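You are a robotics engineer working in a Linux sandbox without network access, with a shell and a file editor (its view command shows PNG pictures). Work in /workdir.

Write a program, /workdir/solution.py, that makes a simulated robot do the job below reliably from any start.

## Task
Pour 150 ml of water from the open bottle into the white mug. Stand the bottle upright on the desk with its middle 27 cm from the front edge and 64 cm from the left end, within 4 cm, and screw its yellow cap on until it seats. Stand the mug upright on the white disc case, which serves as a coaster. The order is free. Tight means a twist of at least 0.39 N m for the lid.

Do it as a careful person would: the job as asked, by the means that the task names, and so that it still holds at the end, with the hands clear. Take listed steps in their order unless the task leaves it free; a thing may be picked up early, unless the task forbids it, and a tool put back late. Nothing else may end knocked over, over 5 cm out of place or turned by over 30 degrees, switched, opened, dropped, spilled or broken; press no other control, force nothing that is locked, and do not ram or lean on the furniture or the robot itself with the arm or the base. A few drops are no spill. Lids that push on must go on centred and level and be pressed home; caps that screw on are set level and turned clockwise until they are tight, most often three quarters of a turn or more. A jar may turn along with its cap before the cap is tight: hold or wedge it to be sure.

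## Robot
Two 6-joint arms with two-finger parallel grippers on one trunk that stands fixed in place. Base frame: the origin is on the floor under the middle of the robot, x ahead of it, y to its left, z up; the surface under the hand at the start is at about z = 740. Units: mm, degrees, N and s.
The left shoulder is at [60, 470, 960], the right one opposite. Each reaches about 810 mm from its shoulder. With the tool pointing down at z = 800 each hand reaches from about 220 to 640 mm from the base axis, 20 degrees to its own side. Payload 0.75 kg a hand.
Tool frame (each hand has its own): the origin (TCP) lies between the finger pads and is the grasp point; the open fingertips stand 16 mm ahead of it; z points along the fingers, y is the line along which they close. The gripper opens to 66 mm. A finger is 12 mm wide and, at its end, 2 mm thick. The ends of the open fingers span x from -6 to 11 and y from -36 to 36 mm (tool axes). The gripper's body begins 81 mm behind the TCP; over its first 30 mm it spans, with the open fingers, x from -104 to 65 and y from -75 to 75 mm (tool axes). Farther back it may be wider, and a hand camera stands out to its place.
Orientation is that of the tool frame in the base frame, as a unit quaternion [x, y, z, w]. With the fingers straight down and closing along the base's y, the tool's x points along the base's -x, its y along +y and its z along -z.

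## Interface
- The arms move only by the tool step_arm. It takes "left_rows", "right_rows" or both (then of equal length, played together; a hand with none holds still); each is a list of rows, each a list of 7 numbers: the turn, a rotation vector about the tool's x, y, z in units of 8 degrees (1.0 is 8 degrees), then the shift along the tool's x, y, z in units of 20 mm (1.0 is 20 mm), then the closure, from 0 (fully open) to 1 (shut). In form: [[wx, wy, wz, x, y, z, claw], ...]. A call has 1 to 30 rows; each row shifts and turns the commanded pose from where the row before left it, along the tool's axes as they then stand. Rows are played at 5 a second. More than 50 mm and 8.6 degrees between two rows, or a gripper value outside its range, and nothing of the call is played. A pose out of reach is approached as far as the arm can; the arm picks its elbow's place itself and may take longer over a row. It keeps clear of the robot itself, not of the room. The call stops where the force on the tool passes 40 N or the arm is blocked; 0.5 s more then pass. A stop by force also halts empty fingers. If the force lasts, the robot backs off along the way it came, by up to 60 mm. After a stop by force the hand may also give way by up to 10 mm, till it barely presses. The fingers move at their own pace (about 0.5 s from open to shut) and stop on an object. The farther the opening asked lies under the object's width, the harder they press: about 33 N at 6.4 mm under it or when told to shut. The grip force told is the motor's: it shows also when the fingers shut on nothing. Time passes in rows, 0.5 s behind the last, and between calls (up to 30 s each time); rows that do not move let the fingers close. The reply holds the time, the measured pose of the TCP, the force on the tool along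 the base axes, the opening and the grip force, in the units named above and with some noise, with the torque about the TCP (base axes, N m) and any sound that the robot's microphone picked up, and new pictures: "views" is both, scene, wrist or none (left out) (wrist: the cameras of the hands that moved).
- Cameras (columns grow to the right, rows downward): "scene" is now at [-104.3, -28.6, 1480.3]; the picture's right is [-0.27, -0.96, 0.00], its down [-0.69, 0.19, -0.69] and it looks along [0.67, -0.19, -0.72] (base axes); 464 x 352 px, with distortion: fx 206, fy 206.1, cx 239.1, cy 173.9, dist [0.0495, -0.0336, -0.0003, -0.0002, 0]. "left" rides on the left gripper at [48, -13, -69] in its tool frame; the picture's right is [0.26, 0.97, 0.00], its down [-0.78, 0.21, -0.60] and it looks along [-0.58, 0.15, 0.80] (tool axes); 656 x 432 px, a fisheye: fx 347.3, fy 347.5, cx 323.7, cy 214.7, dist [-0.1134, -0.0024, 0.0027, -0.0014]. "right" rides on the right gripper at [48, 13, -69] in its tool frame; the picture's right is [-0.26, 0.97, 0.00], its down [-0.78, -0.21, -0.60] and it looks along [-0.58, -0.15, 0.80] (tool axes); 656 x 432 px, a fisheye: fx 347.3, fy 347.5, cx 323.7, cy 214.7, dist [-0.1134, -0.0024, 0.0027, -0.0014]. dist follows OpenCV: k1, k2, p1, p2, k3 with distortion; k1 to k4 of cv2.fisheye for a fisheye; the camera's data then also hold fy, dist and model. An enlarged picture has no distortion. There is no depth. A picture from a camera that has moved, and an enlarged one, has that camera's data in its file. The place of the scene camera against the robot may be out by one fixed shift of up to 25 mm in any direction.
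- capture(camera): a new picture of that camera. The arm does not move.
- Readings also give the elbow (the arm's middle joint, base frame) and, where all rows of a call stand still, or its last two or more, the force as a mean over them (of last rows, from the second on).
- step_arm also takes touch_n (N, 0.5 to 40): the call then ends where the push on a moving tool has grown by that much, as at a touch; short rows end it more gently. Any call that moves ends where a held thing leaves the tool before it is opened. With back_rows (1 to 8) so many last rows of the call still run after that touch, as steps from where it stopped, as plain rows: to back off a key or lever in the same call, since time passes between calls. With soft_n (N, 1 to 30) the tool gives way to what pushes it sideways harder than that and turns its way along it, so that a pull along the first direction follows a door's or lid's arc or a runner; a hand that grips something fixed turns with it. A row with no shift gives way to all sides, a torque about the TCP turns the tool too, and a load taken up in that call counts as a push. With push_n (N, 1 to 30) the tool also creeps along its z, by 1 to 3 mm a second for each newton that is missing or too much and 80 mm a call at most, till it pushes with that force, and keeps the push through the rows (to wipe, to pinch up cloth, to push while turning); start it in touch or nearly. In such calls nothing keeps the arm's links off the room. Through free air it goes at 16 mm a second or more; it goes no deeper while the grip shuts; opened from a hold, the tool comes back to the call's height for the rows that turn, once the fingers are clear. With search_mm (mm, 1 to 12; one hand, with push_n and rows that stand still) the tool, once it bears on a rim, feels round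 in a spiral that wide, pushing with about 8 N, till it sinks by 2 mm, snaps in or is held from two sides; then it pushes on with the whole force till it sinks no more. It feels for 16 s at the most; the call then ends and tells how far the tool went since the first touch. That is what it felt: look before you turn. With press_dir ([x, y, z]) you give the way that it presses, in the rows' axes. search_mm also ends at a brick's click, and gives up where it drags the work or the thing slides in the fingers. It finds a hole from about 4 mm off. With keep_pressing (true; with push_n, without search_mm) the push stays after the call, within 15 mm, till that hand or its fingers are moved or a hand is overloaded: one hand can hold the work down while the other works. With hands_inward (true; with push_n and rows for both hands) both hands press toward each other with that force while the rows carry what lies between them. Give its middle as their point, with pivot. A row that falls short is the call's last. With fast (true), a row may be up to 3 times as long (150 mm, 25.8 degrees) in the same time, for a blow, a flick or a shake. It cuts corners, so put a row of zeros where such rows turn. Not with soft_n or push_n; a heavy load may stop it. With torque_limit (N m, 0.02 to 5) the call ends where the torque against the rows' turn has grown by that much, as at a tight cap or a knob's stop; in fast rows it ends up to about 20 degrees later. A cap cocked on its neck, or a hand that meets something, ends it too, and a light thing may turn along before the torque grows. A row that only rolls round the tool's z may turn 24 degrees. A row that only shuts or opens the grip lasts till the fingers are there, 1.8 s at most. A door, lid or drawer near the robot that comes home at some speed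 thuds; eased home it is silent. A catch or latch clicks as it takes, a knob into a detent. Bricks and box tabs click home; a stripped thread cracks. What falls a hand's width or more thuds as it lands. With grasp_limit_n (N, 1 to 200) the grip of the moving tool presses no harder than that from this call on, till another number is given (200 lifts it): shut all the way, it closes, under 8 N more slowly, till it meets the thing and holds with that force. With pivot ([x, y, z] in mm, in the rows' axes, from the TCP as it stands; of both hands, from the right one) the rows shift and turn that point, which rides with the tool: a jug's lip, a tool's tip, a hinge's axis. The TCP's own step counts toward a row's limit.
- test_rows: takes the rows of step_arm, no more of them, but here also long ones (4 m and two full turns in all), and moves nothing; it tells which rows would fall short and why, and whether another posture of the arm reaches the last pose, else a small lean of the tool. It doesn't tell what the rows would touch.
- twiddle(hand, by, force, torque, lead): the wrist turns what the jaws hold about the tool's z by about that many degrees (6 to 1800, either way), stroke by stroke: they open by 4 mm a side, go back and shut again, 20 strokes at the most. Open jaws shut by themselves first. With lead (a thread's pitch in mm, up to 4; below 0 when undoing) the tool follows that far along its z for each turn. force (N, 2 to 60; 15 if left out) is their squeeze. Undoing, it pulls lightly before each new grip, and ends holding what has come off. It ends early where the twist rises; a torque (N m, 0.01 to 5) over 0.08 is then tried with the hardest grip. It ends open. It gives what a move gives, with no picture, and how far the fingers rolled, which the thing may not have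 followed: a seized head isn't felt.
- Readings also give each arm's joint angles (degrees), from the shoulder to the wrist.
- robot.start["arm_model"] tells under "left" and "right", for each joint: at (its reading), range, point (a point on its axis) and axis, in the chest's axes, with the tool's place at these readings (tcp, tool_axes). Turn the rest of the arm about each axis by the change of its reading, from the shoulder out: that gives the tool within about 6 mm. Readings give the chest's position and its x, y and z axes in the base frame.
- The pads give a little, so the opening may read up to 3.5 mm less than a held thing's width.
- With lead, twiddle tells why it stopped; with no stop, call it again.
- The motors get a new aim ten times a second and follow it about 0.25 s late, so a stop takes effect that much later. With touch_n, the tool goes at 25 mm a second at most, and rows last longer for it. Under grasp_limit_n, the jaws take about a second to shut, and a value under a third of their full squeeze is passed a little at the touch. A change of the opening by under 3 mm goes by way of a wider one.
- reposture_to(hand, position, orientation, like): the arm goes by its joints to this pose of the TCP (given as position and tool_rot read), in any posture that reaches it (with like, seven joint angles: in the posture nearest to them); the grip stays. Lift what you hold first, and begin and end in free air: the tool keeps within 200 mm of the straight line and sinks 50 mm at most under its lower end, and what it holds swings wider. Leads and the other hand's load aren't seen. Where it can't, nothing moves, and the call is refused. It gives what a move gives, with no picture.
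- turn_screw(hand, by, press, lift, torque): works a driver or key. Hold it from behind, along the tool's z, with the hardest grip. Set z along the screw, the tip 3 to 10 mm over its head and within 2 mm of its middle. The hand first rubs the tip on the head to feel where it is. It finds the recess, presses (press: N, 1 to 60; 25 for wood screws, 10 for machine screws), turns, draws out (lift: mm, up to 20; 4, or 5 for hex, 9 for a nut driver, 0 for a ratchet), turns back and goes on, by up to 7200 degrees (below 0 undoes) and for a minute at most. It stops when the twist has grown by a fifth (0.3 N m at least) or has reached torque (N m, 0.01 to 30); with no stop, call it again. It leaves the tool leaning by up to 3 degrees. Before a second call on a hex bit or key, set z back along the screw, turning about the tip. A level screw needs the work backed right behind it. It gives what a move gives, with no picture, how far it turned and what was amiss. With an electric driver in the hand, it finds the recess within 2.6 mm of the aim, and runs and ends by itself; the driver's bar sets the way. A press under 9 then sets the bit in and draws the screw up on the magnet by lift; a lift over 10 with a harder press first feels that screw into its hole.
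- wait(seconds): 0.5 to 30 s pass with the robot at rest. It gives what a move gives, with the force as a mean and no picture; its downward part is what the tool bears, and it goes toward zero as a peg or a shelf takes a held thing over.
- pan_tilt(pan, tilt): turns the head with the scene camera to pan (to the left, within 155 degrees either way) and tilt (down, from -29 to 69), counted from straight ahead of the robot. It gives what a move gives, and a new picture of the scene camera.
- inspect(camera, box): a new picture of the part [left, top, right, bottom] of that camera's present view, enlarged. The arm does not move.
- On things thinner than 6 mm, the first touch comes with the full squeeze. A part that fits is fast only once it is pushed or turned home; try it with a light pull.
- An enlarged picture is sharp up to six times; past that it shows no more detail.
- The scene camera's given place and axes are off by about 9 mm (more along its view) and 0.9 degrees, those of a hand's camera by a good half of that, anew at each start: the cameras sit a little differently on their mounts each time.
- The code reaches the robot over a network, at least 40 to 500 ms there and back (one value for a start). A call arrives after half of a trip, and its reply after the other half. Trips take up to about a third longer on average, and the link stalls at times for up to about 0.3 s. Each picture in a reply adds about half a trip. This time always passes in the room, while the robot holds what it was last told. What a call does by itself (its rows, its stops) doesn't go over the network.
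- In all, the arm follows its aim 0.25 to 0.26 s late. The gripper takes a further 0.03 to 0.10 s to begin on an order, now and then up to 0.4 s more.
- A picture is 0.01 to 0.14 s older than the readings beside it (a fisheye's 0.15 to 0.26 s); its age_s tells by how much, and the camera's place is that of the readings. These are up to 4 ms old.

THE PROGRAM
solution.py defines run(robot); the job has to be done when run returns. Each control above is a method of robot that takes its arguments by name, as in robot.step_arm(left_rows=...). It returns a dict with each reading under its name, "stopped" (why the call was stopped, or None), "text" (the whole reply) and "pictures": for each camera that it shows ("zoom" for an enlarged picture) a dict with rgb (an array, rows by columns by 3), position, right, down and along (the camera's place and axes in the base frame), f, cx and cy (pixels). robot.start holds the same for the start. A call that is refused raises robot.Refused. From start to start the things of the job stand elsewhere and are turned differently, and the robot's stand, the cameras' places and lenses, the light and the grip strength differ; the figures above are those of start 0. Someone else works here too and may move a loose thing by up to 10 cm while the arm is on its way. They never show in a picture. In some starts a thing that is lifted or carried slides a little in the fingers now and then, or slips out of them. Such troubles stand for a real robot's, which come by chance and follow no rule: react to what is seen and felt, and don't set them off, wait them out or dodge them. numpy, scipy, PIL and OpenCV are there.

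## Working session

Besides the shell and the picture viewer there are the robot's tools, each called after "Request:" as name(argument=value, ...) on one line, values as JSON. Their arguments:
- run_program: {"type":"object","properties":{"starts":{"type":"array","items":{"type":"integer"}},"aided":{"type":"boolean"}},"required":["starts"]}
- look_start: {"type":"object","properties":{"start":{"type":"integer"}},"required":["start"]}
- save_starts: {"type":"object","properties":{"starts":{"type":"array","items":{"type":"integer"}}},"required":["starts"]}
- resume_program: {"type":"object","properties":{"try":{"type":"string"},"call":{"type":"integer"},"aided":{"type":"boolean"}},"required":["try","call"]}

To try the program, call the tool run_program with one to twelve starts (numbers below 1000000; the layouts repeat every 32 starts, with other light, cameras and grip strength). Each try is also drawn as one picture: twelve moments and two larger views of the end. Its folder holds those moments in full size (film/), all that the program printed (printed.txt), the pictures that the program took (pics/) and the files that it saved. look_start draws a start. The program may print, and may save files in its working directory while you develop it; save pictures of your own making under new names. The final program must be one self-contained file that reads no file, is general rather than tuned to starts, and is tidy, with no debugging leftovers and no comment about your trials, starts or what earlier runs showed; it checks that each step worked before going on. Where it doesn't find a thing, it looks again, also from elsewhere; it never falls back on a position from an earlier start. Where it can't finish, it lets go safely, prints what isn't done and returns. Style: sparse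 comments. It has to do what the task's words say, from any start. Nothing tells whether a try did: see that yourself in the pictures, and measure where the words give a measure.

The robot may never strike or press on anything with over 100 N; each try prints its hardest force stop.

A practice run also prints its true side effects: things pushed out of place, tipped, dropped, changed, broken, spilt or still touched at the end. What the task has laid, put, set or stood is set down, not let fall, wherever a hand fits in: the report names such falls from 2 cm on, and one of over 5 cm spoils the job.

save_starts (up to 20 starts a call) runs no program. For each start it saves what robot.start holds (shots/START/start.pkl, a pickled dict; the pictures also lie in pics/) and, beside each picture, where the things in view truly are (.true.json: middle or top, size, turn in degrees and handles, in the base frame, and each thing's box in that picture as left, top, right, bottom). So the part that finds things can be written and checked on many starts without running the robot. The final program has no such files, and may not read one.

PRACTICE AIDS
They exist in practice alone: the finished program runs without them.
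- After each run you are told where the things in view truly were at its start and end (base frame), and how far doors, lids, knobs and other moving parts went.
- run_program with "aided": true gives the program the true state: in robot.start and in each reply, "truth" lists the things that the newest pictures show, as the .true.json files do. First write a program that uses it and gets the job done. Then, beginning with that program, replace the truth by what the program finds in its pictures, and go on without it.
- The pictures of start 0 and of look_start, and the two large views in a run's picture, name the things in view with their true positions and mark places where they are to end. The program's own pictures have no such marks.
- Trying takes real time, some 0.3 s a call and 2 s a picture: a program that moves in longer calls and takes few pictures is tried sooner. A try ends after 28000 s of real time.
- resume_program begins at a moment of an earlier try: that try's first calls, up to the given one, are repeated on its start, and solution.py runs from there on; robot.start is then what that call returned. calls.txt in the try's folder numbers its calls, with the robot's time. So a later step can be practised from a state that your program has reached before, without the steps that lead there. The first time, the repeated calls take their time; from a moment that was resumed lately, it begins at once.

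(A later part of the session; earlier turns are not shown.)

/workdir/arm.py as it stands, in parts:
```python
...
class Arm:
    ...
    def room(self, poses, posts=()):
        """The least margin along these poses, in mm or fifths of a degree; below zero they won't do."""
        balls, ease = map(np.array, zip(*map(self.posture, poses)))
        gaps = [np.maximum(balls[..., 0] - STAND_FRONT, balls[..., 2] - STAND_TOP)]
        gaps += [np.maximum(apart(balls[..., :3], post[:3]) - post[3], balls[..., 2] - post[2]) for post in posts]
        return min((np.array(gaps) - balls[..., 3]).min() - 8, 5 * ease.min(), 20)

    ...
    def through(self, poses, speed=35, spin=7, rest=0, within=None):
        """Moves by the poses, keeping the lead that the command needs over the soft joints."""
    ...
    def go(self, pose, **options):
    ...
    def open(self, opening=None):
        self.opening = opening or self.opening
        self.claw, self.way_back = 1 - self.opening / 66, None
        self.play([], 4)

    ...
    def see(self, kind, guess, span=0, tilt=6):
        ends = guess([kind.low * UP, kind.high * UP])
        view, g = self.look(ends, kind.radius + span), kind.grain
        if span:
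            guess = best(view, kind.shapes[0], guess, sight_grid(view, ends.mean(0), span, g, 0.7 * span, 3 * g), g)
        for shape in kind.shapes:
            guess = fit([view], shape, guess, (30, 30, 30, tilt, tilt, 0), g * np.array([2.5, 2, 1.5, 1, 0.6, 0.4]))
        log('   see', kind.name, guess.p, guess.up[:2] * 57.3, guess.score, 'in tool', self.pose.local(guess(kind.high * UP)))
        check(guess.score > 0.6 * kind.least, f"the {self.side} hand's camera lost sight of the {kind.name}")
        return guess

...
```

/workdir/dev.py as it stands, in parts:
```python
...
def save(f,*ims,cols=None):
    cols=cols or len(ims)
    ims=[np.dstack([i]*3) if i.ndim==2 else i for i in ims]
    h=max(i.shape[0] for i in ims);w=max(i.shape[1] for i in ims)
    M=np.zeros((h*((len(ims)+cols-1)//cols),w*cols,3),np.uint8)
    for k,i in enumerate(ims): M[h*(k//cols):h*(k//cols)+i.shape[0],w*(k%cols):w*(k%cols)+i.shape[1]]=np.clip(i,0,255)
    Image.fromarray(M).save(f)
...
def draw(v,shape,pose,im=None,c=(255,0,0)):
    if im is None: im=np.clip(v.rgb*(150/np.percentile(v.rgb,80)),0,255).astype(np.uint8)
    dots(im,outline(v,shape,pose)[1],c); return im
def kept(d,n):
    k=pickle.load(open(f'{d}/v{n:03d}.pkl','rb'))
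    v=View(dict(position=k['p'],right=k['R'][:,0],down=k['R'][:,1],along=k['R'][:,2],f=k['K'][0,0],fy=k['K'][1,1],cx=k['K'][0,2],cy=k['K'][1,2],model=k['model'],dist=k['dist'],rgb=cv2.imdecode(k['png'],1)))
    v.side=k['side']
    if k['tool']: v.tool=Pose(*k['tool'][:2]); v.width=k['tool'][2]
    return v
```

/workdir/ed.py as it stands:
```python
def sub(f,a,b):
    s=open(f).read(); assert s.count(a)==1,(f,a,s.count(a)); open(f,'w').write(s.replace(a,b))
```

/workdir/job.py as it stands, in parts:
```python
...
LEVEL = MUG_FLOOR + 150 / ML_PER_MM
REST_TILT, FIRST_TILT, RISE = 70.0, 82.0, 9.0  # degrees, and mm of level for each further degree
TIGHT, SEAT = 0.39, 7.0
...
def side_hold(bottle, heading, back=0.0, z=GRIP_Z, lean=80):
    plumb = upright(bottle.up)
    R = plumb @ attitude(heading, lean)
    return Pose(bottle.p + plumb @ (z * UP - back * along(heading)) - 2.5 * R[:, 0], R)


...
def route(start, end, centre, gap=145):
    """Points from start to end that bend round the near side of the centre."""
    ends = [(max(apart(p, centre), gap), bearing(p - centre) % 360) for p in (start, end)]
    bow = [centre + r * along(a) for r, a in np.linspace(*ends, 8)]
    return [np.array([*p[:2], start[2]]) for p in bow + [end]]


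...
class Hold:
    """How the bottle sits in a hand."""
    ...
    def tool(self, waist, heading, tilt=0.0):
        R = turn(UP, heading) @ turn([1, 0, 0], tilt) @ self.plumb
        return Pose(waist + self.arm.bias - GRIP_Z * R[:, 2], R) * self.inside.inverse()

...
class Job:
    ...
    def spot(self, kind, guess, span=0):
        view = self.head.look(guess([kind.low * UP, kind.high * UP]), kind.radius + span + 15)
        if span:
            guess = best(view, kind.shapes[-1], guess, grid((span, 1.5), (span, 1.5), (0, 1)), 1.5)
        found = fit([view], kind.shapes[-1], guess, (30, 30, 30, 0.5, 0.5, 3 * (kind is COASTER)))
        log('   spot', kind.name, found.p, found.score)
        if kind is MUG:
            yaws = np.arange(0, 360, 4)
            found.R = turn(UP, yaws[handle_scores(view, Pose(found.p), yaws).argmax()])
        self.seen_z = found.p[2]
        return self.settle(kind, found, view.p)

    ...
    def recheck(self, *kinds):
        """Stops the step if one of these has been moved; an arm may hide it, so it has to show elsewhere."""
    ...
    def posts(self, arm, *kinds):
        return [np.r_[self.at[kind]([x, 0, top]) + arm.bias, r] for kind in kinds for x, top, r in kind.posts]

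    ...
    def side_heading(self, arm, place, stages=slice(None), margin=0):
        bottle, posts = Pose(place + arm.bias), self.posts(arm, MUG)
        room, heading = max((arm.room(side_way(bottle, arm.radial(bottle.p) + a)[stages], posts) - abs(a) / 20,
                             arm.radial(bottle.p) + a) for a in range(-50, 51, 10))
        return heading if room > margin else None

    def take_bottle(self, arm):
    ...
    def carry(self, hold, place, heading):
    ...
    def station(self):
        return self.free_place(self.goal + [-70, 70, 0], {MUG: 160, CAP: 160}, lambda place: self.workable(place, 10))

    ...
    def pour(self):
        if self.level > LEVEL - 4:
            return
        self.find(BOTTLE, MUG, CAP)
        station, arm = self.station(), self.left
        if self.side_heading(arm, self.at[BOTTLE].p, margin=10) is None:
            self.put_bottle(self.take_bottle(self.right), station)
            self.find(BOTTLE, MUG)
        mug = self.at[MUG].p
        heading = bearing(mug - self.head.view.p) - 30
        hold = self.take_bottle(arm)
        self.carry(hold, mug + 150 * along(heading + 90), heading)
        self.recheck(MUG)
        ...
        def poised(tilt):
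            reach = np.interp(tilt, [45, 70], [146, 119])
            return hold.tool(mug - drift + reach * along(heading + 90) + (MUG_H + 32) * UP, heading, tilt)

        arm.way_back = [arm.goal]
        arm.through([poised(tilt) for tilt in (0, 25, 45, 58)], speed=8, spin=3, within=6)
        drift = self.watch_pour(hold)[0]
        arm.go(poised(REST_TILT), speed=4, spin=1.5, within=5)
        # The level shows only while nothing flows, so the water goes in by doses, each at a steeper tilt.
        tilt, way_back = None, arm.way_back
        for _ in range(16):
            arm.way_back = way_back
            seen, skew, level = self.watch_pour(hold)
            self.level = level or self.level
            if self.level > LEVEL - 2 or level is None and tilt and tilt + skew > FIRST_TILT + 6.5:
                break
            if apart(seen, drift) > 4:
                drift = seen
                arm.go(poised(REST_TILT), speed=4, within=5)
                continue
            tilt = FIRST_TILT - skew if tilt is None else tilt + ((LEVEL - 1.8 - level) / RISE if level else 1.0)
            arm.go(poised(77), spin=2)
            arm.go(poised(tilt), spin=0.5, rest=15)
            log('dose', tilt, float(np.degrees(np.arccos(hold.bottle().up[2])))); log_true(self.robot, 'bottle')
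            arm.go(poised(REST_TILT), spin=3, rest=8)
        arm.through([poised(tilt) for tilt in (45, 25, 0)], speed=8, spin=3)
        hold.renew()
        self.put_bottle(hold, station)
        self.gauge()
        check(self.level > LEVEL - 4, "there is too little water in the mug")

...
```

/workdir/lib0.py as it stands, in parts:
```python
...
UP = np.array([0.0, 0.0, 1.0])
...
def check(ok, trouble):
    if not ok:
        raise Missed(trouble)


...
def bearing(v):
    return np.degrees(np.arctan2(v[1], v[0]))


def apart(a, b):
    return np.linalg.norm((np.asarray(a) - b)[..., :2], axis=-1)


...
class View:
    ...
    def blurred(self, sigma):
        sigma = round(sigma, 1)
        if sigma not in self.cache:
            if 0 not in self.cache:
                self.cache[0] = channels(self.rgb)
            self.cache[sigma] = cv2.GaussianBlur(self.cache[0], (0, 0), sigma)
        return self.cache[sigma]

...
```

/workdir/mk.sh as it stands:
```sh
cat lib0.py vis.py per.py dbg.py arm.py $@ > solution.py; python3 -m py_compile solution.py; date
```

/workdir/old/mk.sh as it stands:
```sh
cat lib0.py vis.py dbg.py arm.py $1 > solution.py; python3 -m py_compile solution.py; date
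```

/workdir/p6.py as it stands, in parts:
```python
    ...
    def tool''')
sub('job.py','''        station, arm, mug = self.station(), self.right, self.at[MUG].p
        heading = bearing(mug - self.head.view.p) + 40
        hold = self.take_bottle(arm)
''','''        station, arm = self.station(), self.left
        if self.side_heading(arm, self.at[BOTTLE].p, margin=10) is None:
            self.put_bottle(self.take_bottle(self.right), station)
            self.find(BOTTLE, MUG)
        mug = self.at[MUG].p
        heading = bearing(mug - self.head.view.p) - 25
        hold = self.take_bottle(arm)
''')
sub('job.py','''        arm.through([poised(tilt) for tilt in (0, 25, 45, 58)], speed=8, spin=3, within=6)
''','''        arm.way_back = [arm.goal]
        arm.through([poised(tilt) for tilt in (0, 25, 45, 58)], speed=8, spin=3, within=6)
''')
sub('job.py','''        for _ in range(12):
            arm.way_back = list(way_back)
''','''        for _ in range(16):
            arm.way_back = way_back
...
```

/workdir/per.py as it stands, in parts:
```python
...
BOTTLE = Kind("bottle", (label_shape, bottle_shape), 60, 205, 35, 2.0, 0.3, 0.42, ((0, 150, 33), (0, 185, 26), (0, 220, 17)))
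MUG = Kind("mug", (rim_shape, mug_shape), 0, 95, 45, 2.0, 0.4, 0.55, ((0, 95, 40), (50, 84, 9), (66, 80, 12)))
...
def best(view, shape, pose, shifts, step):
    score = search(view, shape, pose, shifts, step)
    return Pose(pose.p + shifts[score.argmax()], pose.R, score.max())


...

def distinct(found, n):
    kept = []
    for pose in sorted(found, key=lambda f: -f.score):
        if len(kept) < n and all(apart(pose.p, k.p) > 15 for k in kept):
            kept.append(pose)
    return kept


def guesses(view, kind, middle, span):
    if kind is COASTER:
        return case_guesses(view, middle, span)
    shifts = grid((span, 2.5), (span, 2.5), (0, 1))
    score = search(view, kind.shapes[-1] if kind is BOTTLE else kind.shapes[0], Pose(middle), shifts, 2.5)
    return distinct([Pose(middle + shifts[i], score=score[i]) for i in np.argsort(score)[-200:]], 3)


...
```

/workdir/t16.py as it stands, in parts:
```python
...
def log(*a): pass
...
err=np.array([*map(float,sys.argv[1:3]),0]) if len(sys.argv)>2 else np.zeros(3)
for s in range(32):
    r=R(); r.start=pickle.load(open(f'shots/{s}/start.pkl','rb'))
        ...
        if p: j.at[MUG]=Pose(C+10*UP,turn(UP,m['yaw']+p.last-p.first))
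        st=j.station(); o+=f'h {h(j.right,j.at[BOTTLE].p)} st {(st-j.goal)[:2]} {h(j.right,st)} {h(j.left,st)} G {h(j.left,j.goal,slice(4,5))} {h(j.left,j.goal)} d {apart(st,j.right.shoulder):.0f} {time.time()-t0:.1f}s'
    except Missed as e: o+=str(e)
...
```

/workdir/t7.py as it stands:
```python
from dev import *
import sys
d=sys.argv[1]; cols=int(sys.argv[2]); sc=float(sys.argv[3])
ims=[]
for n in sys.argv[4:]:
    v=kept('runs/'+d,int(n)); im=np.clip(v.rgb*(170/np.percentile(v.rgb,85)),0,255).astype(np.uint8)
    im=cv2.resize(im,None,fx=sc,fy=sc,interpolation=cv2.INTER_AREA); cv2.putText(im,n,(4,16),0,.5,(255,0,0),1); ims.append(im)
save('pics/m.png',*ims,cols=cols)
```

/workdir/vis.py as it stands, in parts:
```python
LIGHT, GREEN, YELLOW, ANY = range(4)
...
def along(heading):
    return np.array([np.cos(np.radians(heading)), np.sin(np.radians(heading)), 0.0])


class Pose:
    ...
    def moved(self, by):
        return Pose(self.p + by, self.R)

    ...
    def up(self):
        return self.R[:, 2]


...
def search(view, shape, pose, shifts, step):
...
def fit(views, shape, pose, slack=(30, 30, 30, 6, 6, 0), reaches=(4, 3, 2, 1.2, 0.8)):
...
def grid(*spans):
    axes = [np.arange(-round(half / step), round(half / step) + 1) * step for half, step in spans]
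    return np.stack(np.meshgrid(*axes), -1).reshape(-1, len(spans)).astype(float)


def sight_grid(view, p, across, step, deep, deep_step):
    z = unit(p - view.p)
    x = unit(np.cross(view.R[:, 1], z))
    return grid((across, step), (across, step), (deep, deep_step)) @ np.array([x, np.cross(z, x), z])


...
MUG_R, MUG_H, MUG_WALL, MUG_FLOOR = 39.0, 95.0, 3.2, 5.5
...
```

View /workdir/pics/m.png

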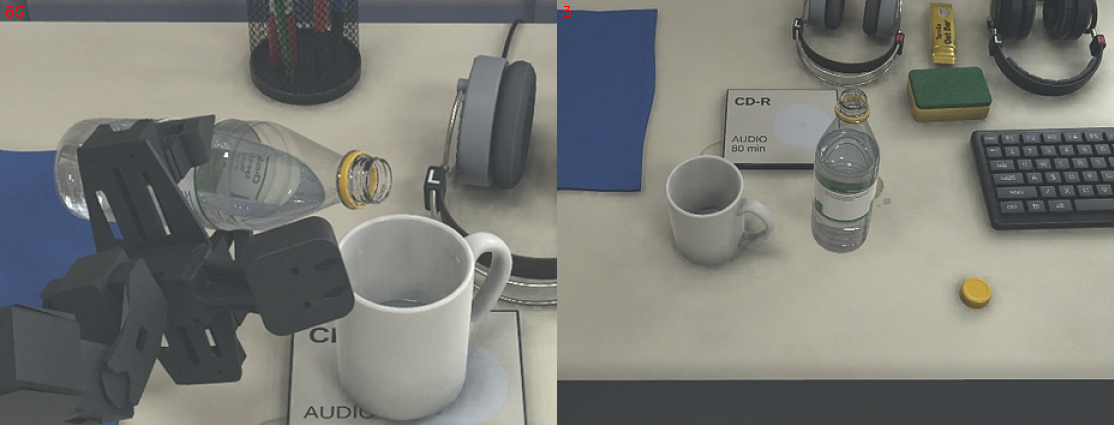

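```bash
cd /workdir && cat > p7.py <<'E'
from ed import sub
s=open('job.py').read()
a=s.index("        station, arm = self.station(), self.left"); b=s.index("        # The level shows only")
s=s[:a]+'''        station, arm, mug = self.station(), self.right, self.at[MUG].p
        # From the mug's right the arm has the shortest reach, and the hand leaves the view into the mug free.
        heading, drift = bearing(mug - self.head.view.p) + 18, np.zeros(3)

        def waist(tilt, back):
            reach = np.interp(tilt, [REST_TILT, 70], [128, 119])
            return mug - drift + reach * along(heading - 90) - back * along(heading)

        def poised(tilt, back=0):
            return hold.tool(waist(tilt, back) + (MUG_H + 32) * UP, heading, -tilt)

        hold = self.take_bottle(arm)
        self.carry(hold, waist(0, 100), heading)
        self.recheck(MUG)
        arm.way_back = [arm.goal]
        arm.through([poised(tilt, 100) for tilt in (0, 25, 45, REST_TILT)], speed=8, spin=3, within=6)
        arm.go(poised(REST_TILT), speed=8, within=5)
'''+s[b:]
open('job.py','w').write(s)
sub('job.py','70.0, 82.0, 9.0','62.0, 82.0, 9.0')
sub('job.py','''            arm.go(poised(77), spin=2)
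''','''            arm.through([poised(70), poised(77)], spin=2)
''')
sub('job.py','''            arm.go(poised(REST_TILT), spin=3, rest=8)
        arm.through([poised(tilt) for tilt in (45, 25, 0)], speed=8, spin=3)
''','''            arm.go(poised(70), spin=3, rest=4)
            arm.go(poised(REST_TILT), spin=3, rest=4)
        arm.go(poised(REST_TILT, 100), speed=8, within=6)
        arm.through([poised(tilt, 100) for tilt in (45, 25, 0)], speed=8, spin=3)
''')
E
python3 p7.py; python3 lg.py 023_start10 '===== pour>>MISSED' 12 m 9; for s in 27 28 31; do echo == $s;  python3 lg.py 023_start$s 'MISSED' 9 m 9; done
```

```text
 spot mug [614 107 736] 0.21 v54
L120 [353 7.4 867] err [-3.1 3.6 -8.2] [1.2 1 -0.2] F [-5 9 8] q [58 35 120 -0 -54 0] w 66.2 
 see bottle [440 -69.8 742] [-5.9 -0.4] 0.22 in tool [-108 13.6 86.3] v55
L123 [396 -20.3 856] err [0.1 -0.3 -2.9] [0.2 0.2 0.1] F [-9 12 6] q [55 43 107 -2 -53 -4] w 66.2 
 see bottle [444 -66.6 740] [-9.3 2.1] 0.15 in tool [-94.1 -1.4 27.6] v56
MISSED the left hand's camera lost sight of the bottle
 TRUE bottle [396, -67, 846] 66 0 [740, 953]
 TRUE mug [555, 39, 798] -71 0 [750, 845] 
 TRUE lid [310, -150, 746] -90 0 [740, 753]
L126 [396 -20.3 856] err [0.4 -0.6 -2.7] [0.1 0.2 0.1] F [-6 10 6] q [55 43 107 -2 -53 -4] w 66.2 
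L127 [396 -20.3 936] err [2.1 -2.4 -20.7] [1.3 0.6 0.1] F [7 -12 -10] q [55 33 108 -3 -43 -4] w 66.2 
L128 [396 -20.3 1055] err [4.1 -2.2 -26.7] [2.1 0.9 0.1] F [-0 4 -10] q [55 21 107 -3 -35 2] w 66.2 
== 27
 spot disc case [590 -187 727] 0.43 v49
 spot disc case [472 -89.8 739] 0.11 v50
pinch ('right', (8), (4), (51), (53), (1), (30))
R97 [448 74.4 884] err [-0.6 -0.7 -5.4] [-0.8 0.4 -0] F [-18 -28 -2] q [56 52 47 -4 52 6] w 44.1 
 see mug [475 52.5 741] [-2 1.9] 0.07 in tool [20.1 -29.1 38.7] v51
MISSED the right hand's camera lost sight of the mug
 TRUE bottle [437, -174, 846] -81 0 [740, 953]
 TRUE mug [436, -17, 787] -91 0 [740, 835] 
 TRUE lid [360, -250, 746] -90 0 [740, 753]
== 28
 spot mug [393 17.6 745] 0.79
 spot disc case [547 -50.3 736] 0.8 v40
pinch ('left', (20), (6), (-103), (-47), (1), (44))
L84 [428 16 882] err [1.7 0.1 -4] [0.5 0 0.1] F [-13 10 1] q [38 42 72 48 58 -88] w 43.9 
 see mug [390 10.9 740] [4 1.1] 0.17 in tool [21.8 -28.4 40.8] v41
MISSED the left hand's camera lost sight of the mug
 TRUE bottle [391, -164, 846] -109 0 [740, 953]
 TRUE mug [346, -50, 787] -163 0 [740, 835] 
 TRUE lid [310, -250, 746] -90 0 [740, 753]
== 31
 see mug [381 31.3 735] [0.6 -3.5] 0.62 in tool [-44.1 2.7 127]
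 spot mug [381 14.8 737] 0.77 v43
 spot disc case [549 -48.7 728] 0.84 v44
pinch ('left', (20), (6), (-94), (-46), (1), (44))
L85 [416 22.6 876] err [0.2 1.2 -1.8] [0.4 0.3 0.1] F [3 -2 6] q [41 35 83 47 46 -82] w 44 
 see mug [396 30.4 737] [-1.3 -1.7] 0.13 in tool [28.4 -20.7 31.6] v45
MISSED the left hand's camera lost sight of the mug
 TRUE bottle [399, -166, 846] 74 0 [740, 953]
 TRUE mug [282, 7, 787] -155 0 [740, 835] 
```

```bash
cd /workdir && python3 lg.py 023_start31 'MISSED>>pinch>>pinch' 42 m 6; grep "calib\|^bias\|^desk" runs/023_start10/log.txt; python3 t7.py 023_start10 2 0.7 55 56
```

```text
 see mug [301 27.5 734] [1 -2.6] 0.67 in tool [-61 2.6 128] v53
 spot mug [301 11.2 737] 0.66 v54
 spot disc case [549 -48.7 728] 0.91 v55
pinch ('left', (20), (6), (-101), (-46), (1), (44))
L106 [336 15.8 874] err [1.5 -0.5 -2.1] [-0.1 0.1 0.1] F [-8 6 4] q [47 30 95 54 44 -91] w 44 
 see mug [286 21.8 740] [3.3 -2.5] 0.73 in tool [19.8 -43.9 34.1] v56
L110 [324 10.3 829] err [0.1 0.2 -3.1] [-0.1 0.3 0.2] F [2 -1 4] q [48 35 96 61 41 -98] w 6.4 
 TRUE mug [276, 12, 792] -161 5 [739, 844] 
L116 [324 10.3 871] err [1 -1.9 -1] [-0.2 -0.5 -0.2] F [12 -13 -10] q [48 30 95 55 44 -90] w 3.6 
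 TRUE mug [287, 4, 802] -155 14 [742, 862] 
L119 [553 -9.5 867] err [-0 -1.9 6.3] [-0.6 -0.5 -0.3] F [-10 10 -0] q [43 50 58 11 30 -9] w 3.2 
 TRUE mug [530, -48, 807] -101 12 [748, 865] 
L121 [553 -9.5 867] err [4.4 -1.5 0.6] [-1.3 -1 0.1] F [3 -3 5] q [42 50 58 11 29 -10] w 2.9 
L122 [557 -11 868] err [-0.4 0.3 -1.5] [0 0.1 -0] F [4 -2 6] q [42 50 58 11 28 -10] w 43.8 
L123 [557 -11 948] err [-3.6 1.7 -39.5] [1.9 2.4 -0] F [0 2 -9] q [42 48 53 9 39 -7] w 43.8 
L124 [542 2.6 1055] err [0.5 -2.6 -35.8] [1.8 2.1 -0.3] F [-1 0 -8] q [43 42 43 7 54 -4] w 43.8 
L125 [400 470 1100] err [6.4 -1.5 -10.2] [-0.1 1.1 -0.5] F [16 1 6] q [0 -2 86 0 96 -0] w 43.8 
 TRUE mug [534, -31, 798] -100 0 [750, 845] 
 TRUE sealed white disc case [538, -52, 745] [142, 125, 10] -90 0 [740, 750]
 spot mug [537 -13.9 748] 0.86 v58
 spot disc case [548 -51 725] 0.64 v59
MISSED the mug isn't on the middle of the case
 TRUE bottle [399, -166, 846] 74 0 [740, 953]
 TRUE mug [534, -31, 798] -100 0 [750, 845] 
 TRUE lid [310, -250, 746] -90 0 [740, 753]
===== seat_mug
 spot disc case [550 -51.7 724] 0.65 v61
 spot bottle [398 -165 742] 0.47 v63
 spot mug [537 -13.9 748] 0.84 v64
pinch ('left', (13), (6), (-54), (-62), (1), (50))
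L136 [400 470 1100] err [3.5 -0.7 -9.9] [-0.1 1.5 -0.2] F [9 -0 1] q [0 -2 86 0 97 -0] w 43.8 
L137 [485 75.7 1055] err [2 2.5 -9.3] [1 0.9 0.6] F [-18 16 -10] q [41 34 45 5 81 -13] w 43.8 
 spot bottle [400 -165 739] 0.46 v65
 spot mug [537 -13.8 748] 0.83 v66
L140 [485 75.7 944] err [0.3 2.3 -10.8] [1.1 0.9 0.4] F [7 -5 5] q [41 34 67 5 59 -15] w 43.8 
 see mug [540 -1.6 747] [0.6 -2.1] 0.6 in tool [-61.7 -3.9 120] v67
 spot mug [537 -13.8 748] 0.84 v68
 spot disc case [549 -51.2 724] 0.65 v69
pinch ('left', (9), (5), (-55), (-47), (1), (50))
L150 [569 10.1 888] err [-1.3 0.4 -6] [0.4 0.7 -0.2] F [-1 0 -8] q [39 47 63 26 26 -35] w 43.8 
 see mug [527 -18.8 749] [3.2 0.2] 0.72 in tool [24.9 -45.7 28.3] v70
L156 [560 -3.4 838] err [-1.8 1.6 1.5] [0.6 -0 0.2] F [-11 9 3] q [40 51 64 34 22 -40] w 7.5 
calib left 1.0 [ 2.8 -1.3  6.1]
calib right 0.88 [ 1.2 -2.7 -2.2]
desk 736.36 goal [386.7 -78.5 736.4] from cap [85.1 74.5  0. ]
bias right [32.8 -7.   5. ]
```

View /workdir/pics/m.png

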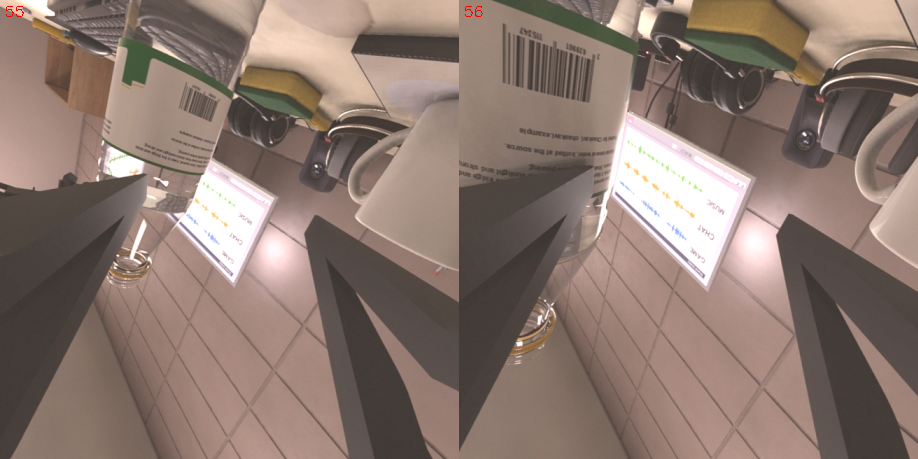

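```bash
cd /workdir && cat > t33.py <<'E'
from dev import *
import time
d='runs/023_start10'
v=kept(d,55); kind=BOTTLE; g=2.0; span=55
guess=Pose([422,-62,742])
ends=guess([kind.low*UP,kind.high*UP])
t=time.time()
shifts=sight_grid(v,ends.mean(0),span,g,0.7*span,3*g)
score=search(v,kind.shapes[0],guess,shifts,g); print(len(shifts),time.time()-t)
kept_=[]
for i in np.argsort(-score)[:3000]:
    if all(np.linalg.norm(shifts[i]-shifts[k])>15 for k in kept_): kept_.append(i)
    if len(kept_)>7: break
res=[]
for i in kept_:
    f=guess.moved(shifts[i])
    for shape in kind.shapes: f=fit([v],shape,f,(30,30,30,6,6,0),g*np.array([2.5,2,1.5,1,.6,.4]))
    print(shifts[i],round(score[i],2),f.p,f.up[:2]*57.3,round(f.score,2)); res.append(f)
print(time.time()-t)
save('pics/m.png',draw(v,bottle_shape,max(res,key=lambda f:f.score)),v.blurred(.8)[...,GREEN]*800)
E
python3 t33.py; python3 lg.py 023_start10 '===== pour' 14 m; grep -n "see mug\|spot mug" runs/023_start10/log.txt | sed -n '5,12p' | cut -c1-120
```

```text
42237 0.7419266700744629
[ 9.28 -9.55 -2.59] 0.37 [439.95 -69.73 742.12] [-5.73 -0.47] 0.2
[  5.46 -20.31  63.48] 0.33 [436.63 -82.38 810.28] [-4.1  -4.09] 0.21
[-58.17 -21.63  -2.05] 0.32 [372.84 -81.92 742.35] [-6.67 -2.54] 0.64
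[-30.97 -59.63 -10.05] 0.32 [ 401.46 -116.08  735.41] [-5.53 -7.52] 0.25
[-52.45  23.68  52.16] 0.3 [377.12 -33.63 797.51] [-4.03 -4.2 ] 0.15
[-8.69 18.1   0.99] 0.3 [423.54 -44.07 745.66] [-6.02 -1.34] 0.15
[ 30.89 -25.45  -7.08] 0.3 [445.9  -78.88 735.22] [ 1.71 -2.56] 0.18
[-18.88  35.     2.55] 0.29 [409.41 -23.01 747.89] [-5.35 -2.72] 0.18
0.94693922996521
===== pour
 spot bottle [383 -69.5 740] 0.53 v46
 spot mug [542 53.9 740] 0.92 v47
 spot cap [313 -157 715] 0.85 v48
place [257 1.5 736] [-130 80 0]
L112 [516 406 1060] err [2.9 0.1 -14.4] [0.4 2.2 -0] F [12 -1 -5] q [8 -2 136 -0 -42 -0] w 66.2 
L113 [350 12 1062] err [-1.2 3.6 -9.8] [1 0.7 0.2] F [-6 12 -0] q [58 9 120 0 -38 -0] w 66.2 
 spot bottle [385 -69.7 738] 0.54 v49
 spot mug [545 54.5 737] 0.52 v50
 spot mug [548 54.7 734] 0.53 v52
 spot mug [513 45.9 752] 0.22 v53
 spot mug [614 107 736] 0.21 v54
L120 [353 7.4 867] err [-3.1 3.6 -8.2] [1.2 1 -0.2] F [-5 9 8] q [58 35 120 -0 -54 0] w 66.2 
 see bottle [440 -69.8 742] [-5.9 -0.4] 0.22 in tool [-108 13.6 86.3] v55
55:   spot mug [387.  159.5 733.2] 0.72
106:   spot mug [386.  159.1 734.4] 0.74
113:   spot mug [388.7 160.5 730.6] 0.69
116:   see mug [402.1 156.2 744.1] [-4.3 -2.2] 0.62 in tool [-94.9   0.5 109.4]
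118:   spot mug [389.8 160.9 729.2] 0.62
124:   see mug [400.8 168.7 739.3] [-4.4 -3.5] 0.5 in tool [ 29.3 -33.3  39.7]
145:   spot mug [542.5  53.9 739.4] 0.92
153:   spot mug [542.3  53.9 739.6] 0.92
```

View /workdir/pics/m.png

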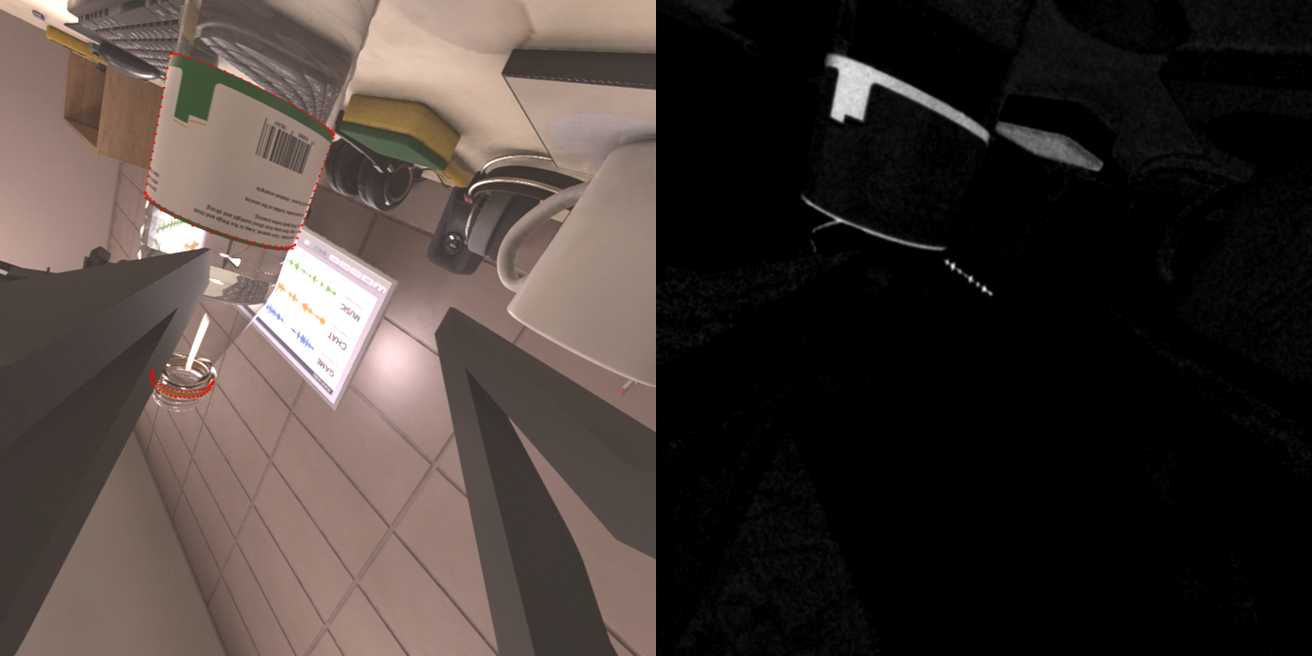

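```bash
cd /workdir && cat > p8.py <<'E'
from ed import sub
sub('per.py','''def distinct(found, n):
    kept = []
    for pose in sorted(found, key=lambda f: -f.score):
        if len(kept) < n and all(apart(pose.p, k.p) > 15 for k in kept):
            kept.append(pose)
    return kept
''','''def distinct(found, n, gap=15):
    kept = []
    for pose in sorted(found, key=lambda f: -f.score):
        if len(kept) < n and all(np.linalg.norm(pose.p - k.p) > gap for k in kept):
            kept.append(pose)
    return kept


def likely(view, shape, pose, shifts, step, n, gap=15):
    score = search(view, shape, pose, shifts, step)
    return distinct([Pose(pose.p + shifts[i], pose.R, score[i]) for i in np.argsort(score)[-200 * n:]], n, gap)
''')
sub('per.py','''    shifts = grid((span, 2.5), (span, 2.5), (0, 1))
    score = search(view, kind.shapes[-1] if kind is BOTTLE else kind.shapes[0], Pose(middle), shifts, 2.5)
    return distinct([Pose(middle + shifts[i], score=score[i]) for i in np.argsort(score)[-200:]], 3)
''','''    shape = bottle_shape if kind is BOTTLE else kind.shapes[0]
    return likely(view, shape, Pose(middle), grid((span, 2.5), (span, 2.5), (0, 1)), 2.5, 3)
''')
sub('arm.py','''        if span:
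            guess = best(view, kind.shapes[0], guess, sight_grid(view, ends.mean(0), span, g, 0.7 * span, 3 * g), g)
        for shape in kind.shapes:
            guess = fit([view], shape, guess, (30, 30, 30, tilt, tilt, 0), g * np.array([2.5, 2, 1.5, 1, 0.6, 0.4]))
''','''        shifts = sight_grid(view, ends.mean(0), span, g, 0.7 * span, 3 * g)
        found = likely(view, kind.shapes[0], guess, shifts, g, 1 + span // 5, 7 * g)
        for shape in kind.shapes:
            found = [fit([view], shape, f, (30, 30, 30, tilt, tilt, 0), g * np.array([2.5, 2, 1.5, 1, 0.6, 0.4])) for f in found]
        log('   cands', span, np.array([f.score for f in found]) * 100)
        guess = max(found, key=lambda f: f.score)
''')
sub('arm.py','check(guess.score > 0.6 * kind.least,','check(guess.score > (0.8 if span > 30 else 0.6) * kind.least,')
E
python3 p8.py && sh mk.sh job.py && cat > t30.py <<'E'
src=open('t16.py').read()
src=src.replace("st=j.station();","st=j.station(); mug=j.at[MUG].p; hd=bearing(mug-[-104,0,0])+18; A=j.right; o+=pr(j,A,j.side_heading(A,j.at[BOTTLE].p),j.at[BOTTLE].p,mug,hd);")
src=src.replace("for s in range(32):","""def pr(j,L,h0,p,mug,hd):
    b=Pose(p+err); L.pose=side_hold(b,h0); hold=Hold(L,b,h0)
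    w=lambda t,back: mug+np.interp(t,[62,70],[128,119])*along(hd-90)-back*along(hd)
    pts=route(np.array([*p[:2],865]),w(0,100),mug); hs=np.linspace(h0,hd,len(pts))
    r=[L.room([hold.tool(q,a)],j.posts(L,MUG)) for q,a in zip(pts,hs)]
    r2=[L.room([hold.tool(w(t,b)+127*UP,hd,-t)],j.posts(L,MUG)) for t,b in ((0,100),(25,100),(45,100),(62,100),(62,0),(70,0),(86,0))]
    return f'carry {min(r):.0f} pour {np.round(r2).astype(int)} r {apart(w(80,0),L.shoulder):.0f} | '
for s in range(32):""")
exec(src)
E
python3 t30.py | cut -c1-130
```

```text
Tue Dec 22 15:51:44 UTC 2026
0 [0 0] ('l', 12, -10, -15, -1, 30) carry 20 pour [20 20 20 20 20 20 11] r 628 | h 40 st [-70.  80.] 30 -20 G 0 0 d 503 1.1s
1 [ 50 -50] clear h 20 to [-100.   40.] ('r', 15, 30, 0, -1, 44) carry 20 pour [20 20 20 20 20 20 11] r 636 | h 40 st [-70.  80.] 
2 [0 0] ('l', 13, -10, -15, -1, 30) carry 20 pour [20 20 20 20 20 20 11] r 628 | h 30 st [-70.  80.] 30 -20 G 0 0 d 502 1.2s
3 [ 50 -50] ('r', 10, -20, 0, 1, 37) carry 20 pour [20 20 20 20 20 20 11] r 636 | h 10 st [-70.  80.] 30 -10 G 0 10 d 490 0.9s
4 [0 0] clear h 30 to [0. 0.] ('l', 20, -20, 0, 1, 37) carry 20 pour [20 20 20 20  1 -2  8] r 628 | h 40 st [-70.  80.] 30 -20 G 0
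5 [ 0 50] clear h 10 to [0. 0.] ('l', 20, 0, -15, -1, 22) carry 20 pour [20 20 20 20  4  0 11] r 667 | h 30 st [-120.   80.] 30 -4
6 [ 0 50] clear h 10 to [0. 0.] ('l', 13, 0, 0, 1, 22) carry 20 pour [20 20 20 20 20 20 11] r 666 | h 30 st [-120.   80.] 30 -40 G
7 [ 0 50] ('l', 14, 0, 0, -1, 22) carry 20 pour [20 20 20 20 20 20 11] r 667 | h 20 st [-120.   80.] 30 -40 G 0 -10 d 524 1.4s
8 [0 0] ('l', 20, -20, 0, 1, 37) carry 20 pour [20 20 20 20  1 -3  8] r 628 | h 40 st [-70.  80.] 30 -20 G 0 0 d 503 1.1s
9 [  0 -50] clear h 30 to [0. 0.] ('r', 13, -10, 0, 1, 30) carry 20 pour [20 20 20 20 20 20 11] r 592 | h 40 st [-70.  80.] 40 -20
10 [ 0 50] clear h 10 to [0. 0.] ('l', 20, 0, -15, -1, 22) carry 20 pour [20 20 20 20  4  0 11] r 667 | h 30 st [-120.   80.] 30 -
11 [0 0] ('l', 20, -30, 0, 1, 37) carry 20 pour [20 20 20 20  5  3 10] r 628 | h 30 st [-70.  80.] 30 -20 G 0 0 d 502 1.2s
12 [0 0] clear h 20 to [0. 0.] ('l', 20, -20, 0, 1, 37) carry 20 pour [20 20 20 20 20 20 11] r 628 | h 40 st [-70.  80.] 30 -20 G 
13 [0 0] clear h 10 to [0. 0.] ('l', 16, -60, 0, 1, 37) carry 20 pour [20 20 20 20  4  2  8] r 628 | h 40 st [-70.  80.] 30 -20 G 
14 [  0 -50] clear h 30 to [0. 0.] ('l', 18, -30, -15, -1, 44) carry 20 pour [20 20 20 20  6  3 11] r 592 | h 40 st [-70.  80.] 40
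15 [0 0] ('l', 13, 0, -15, -1, 30) carry 20 pour [20 20 20 20 20 20 11] r 628 | h 30 st [-70.  80.] 30 -20 G 0 0 d 503 1.1s
16 [0 0] ('l', 20, 30, 0, -1, 37) carry 20 pour [20 20 20 20 20 20 11] r 628 | h 30 st [-70.  80.] 30 -20 G 0 0 d 502 1.1s
17 [0 0] clear h 20 to [0. 0.] ('l', 20, 20, 0, -1, 37) carry 20 pour [20 20 20 20 20 20 11] r 628 | h 40 st [-70.  80.] 30 -20 G 
18 [0 0] ('l', 12, 0, -15, -1, 30) carry 20 pour [20 20 20 20 20 20 11] r 628 | h 40 st [-70.  80.] 30 -20 G 0 0 d 503 1.2s
19 [0 0] clear h 30 to [0. 0.] ('l', 13, -30, -15, -1, 30) carry 20 pour [20 20 20 20 20 20 11] r 628 | h 40 st [-70.  80.] 30 -20
20 [ 0 50] ('l', 14, -30, 0, -1, 22) carry 20 pour [20 20 20 20 20 20 11] r 667 | h 20 st [-120.   80.] 30 -40 G 0 -10 d 524 1.4s
21 [  0 -50] clear h 30 to [0. 0.] ('r', 14, -10, 0, 1, 22) carry 20 pour [20 20 20 20 20 20 11] r 592 | h 40 st [-70.  80.] 40 -2
22 [0 0] ('l', 12, 30, 15, 1, 30) carry 20 pour [20 20 20 20 20 20 11] r 628 | h 30 st [-70.  80.] 30 -20 G 0 0 d 502 1.2s
23 [0 0] ('l', 20, -60, 0, 1, 37) carry 20 pour [20 20 20 20  2 -2 10] r 628 | h 20 st [-70.  80.] 30 -20 G 0 0 d 502 1.1s
24 [0 0] clear h 20 to [0. 0.] ('l', 20, -20, 0, 1, 37) carry 20 pour [20 20 20 20  9  6 11] r 628 | h 40 st [-70.  80.] 30 -20 G 
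25 [  0 -50] ('r', 19, -30, 0, 1, 30) carry 20 pour [20 20 20 20 20 20 11] r 592 | h 30 st [-70.  80.] 40 -20 G 0 -10 d 460 1.3s
26 [  0 -50] ('r', 20, 0, -15, 1, 30) carry 20 pour [20 20 20 20 20 20 11] r 592 | h 40 st [-70.  80.] 40 -20 G 0 -10 d 461 1.3s
27 [ 50 -50] clear h 20 to [0. 0.] ('r', 8, 0, -15, -1, 30) carry 20 pour [20 20 20 20  4  2  8] r 636 | h 40 st [-70.  80.] 30 -1
28 [  0 -50] clear h 30 to [0. 0.] ('l', 18, -50, 15, 1, 44) carry 20 pour [20 20 20 20  0 -3  8] r 592 | h 40 st [-70.  80.] 40 -
29 [ 0 50] ('l', 20, 0, 15, 1, 22) carry 20 pour [20 20 20 20 20 20 11] r 667 | h 0 st [-120.   80.] 30 -40 G 0 -10 d 524 1.5s
30 [0 0] clear h 20 to [0. 0.] ('l', 20, -20, 0, 1, 37) carry 20 pour [20 20 20 20 20 19 11] r 628 | h 40 st [-70.  80.] 30 -20 G 
31 [  0 -50] clear h 30 to [0. 0.] ('l', 20, -60, -15, -1, 50) carry 20 pour [20 20 20 20  2 -1 10] r 592 | h 40 st [-70.  80.] 40
```

```bash
cd /workdir && sed -i 's/(MUG_H + 32) \* UP, heading, -tilt/(MUG_H + 38) * UP, heading, -tilt/' job.py && sh mk.sh job.py
```

```text
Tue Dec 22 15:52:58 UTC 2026
```

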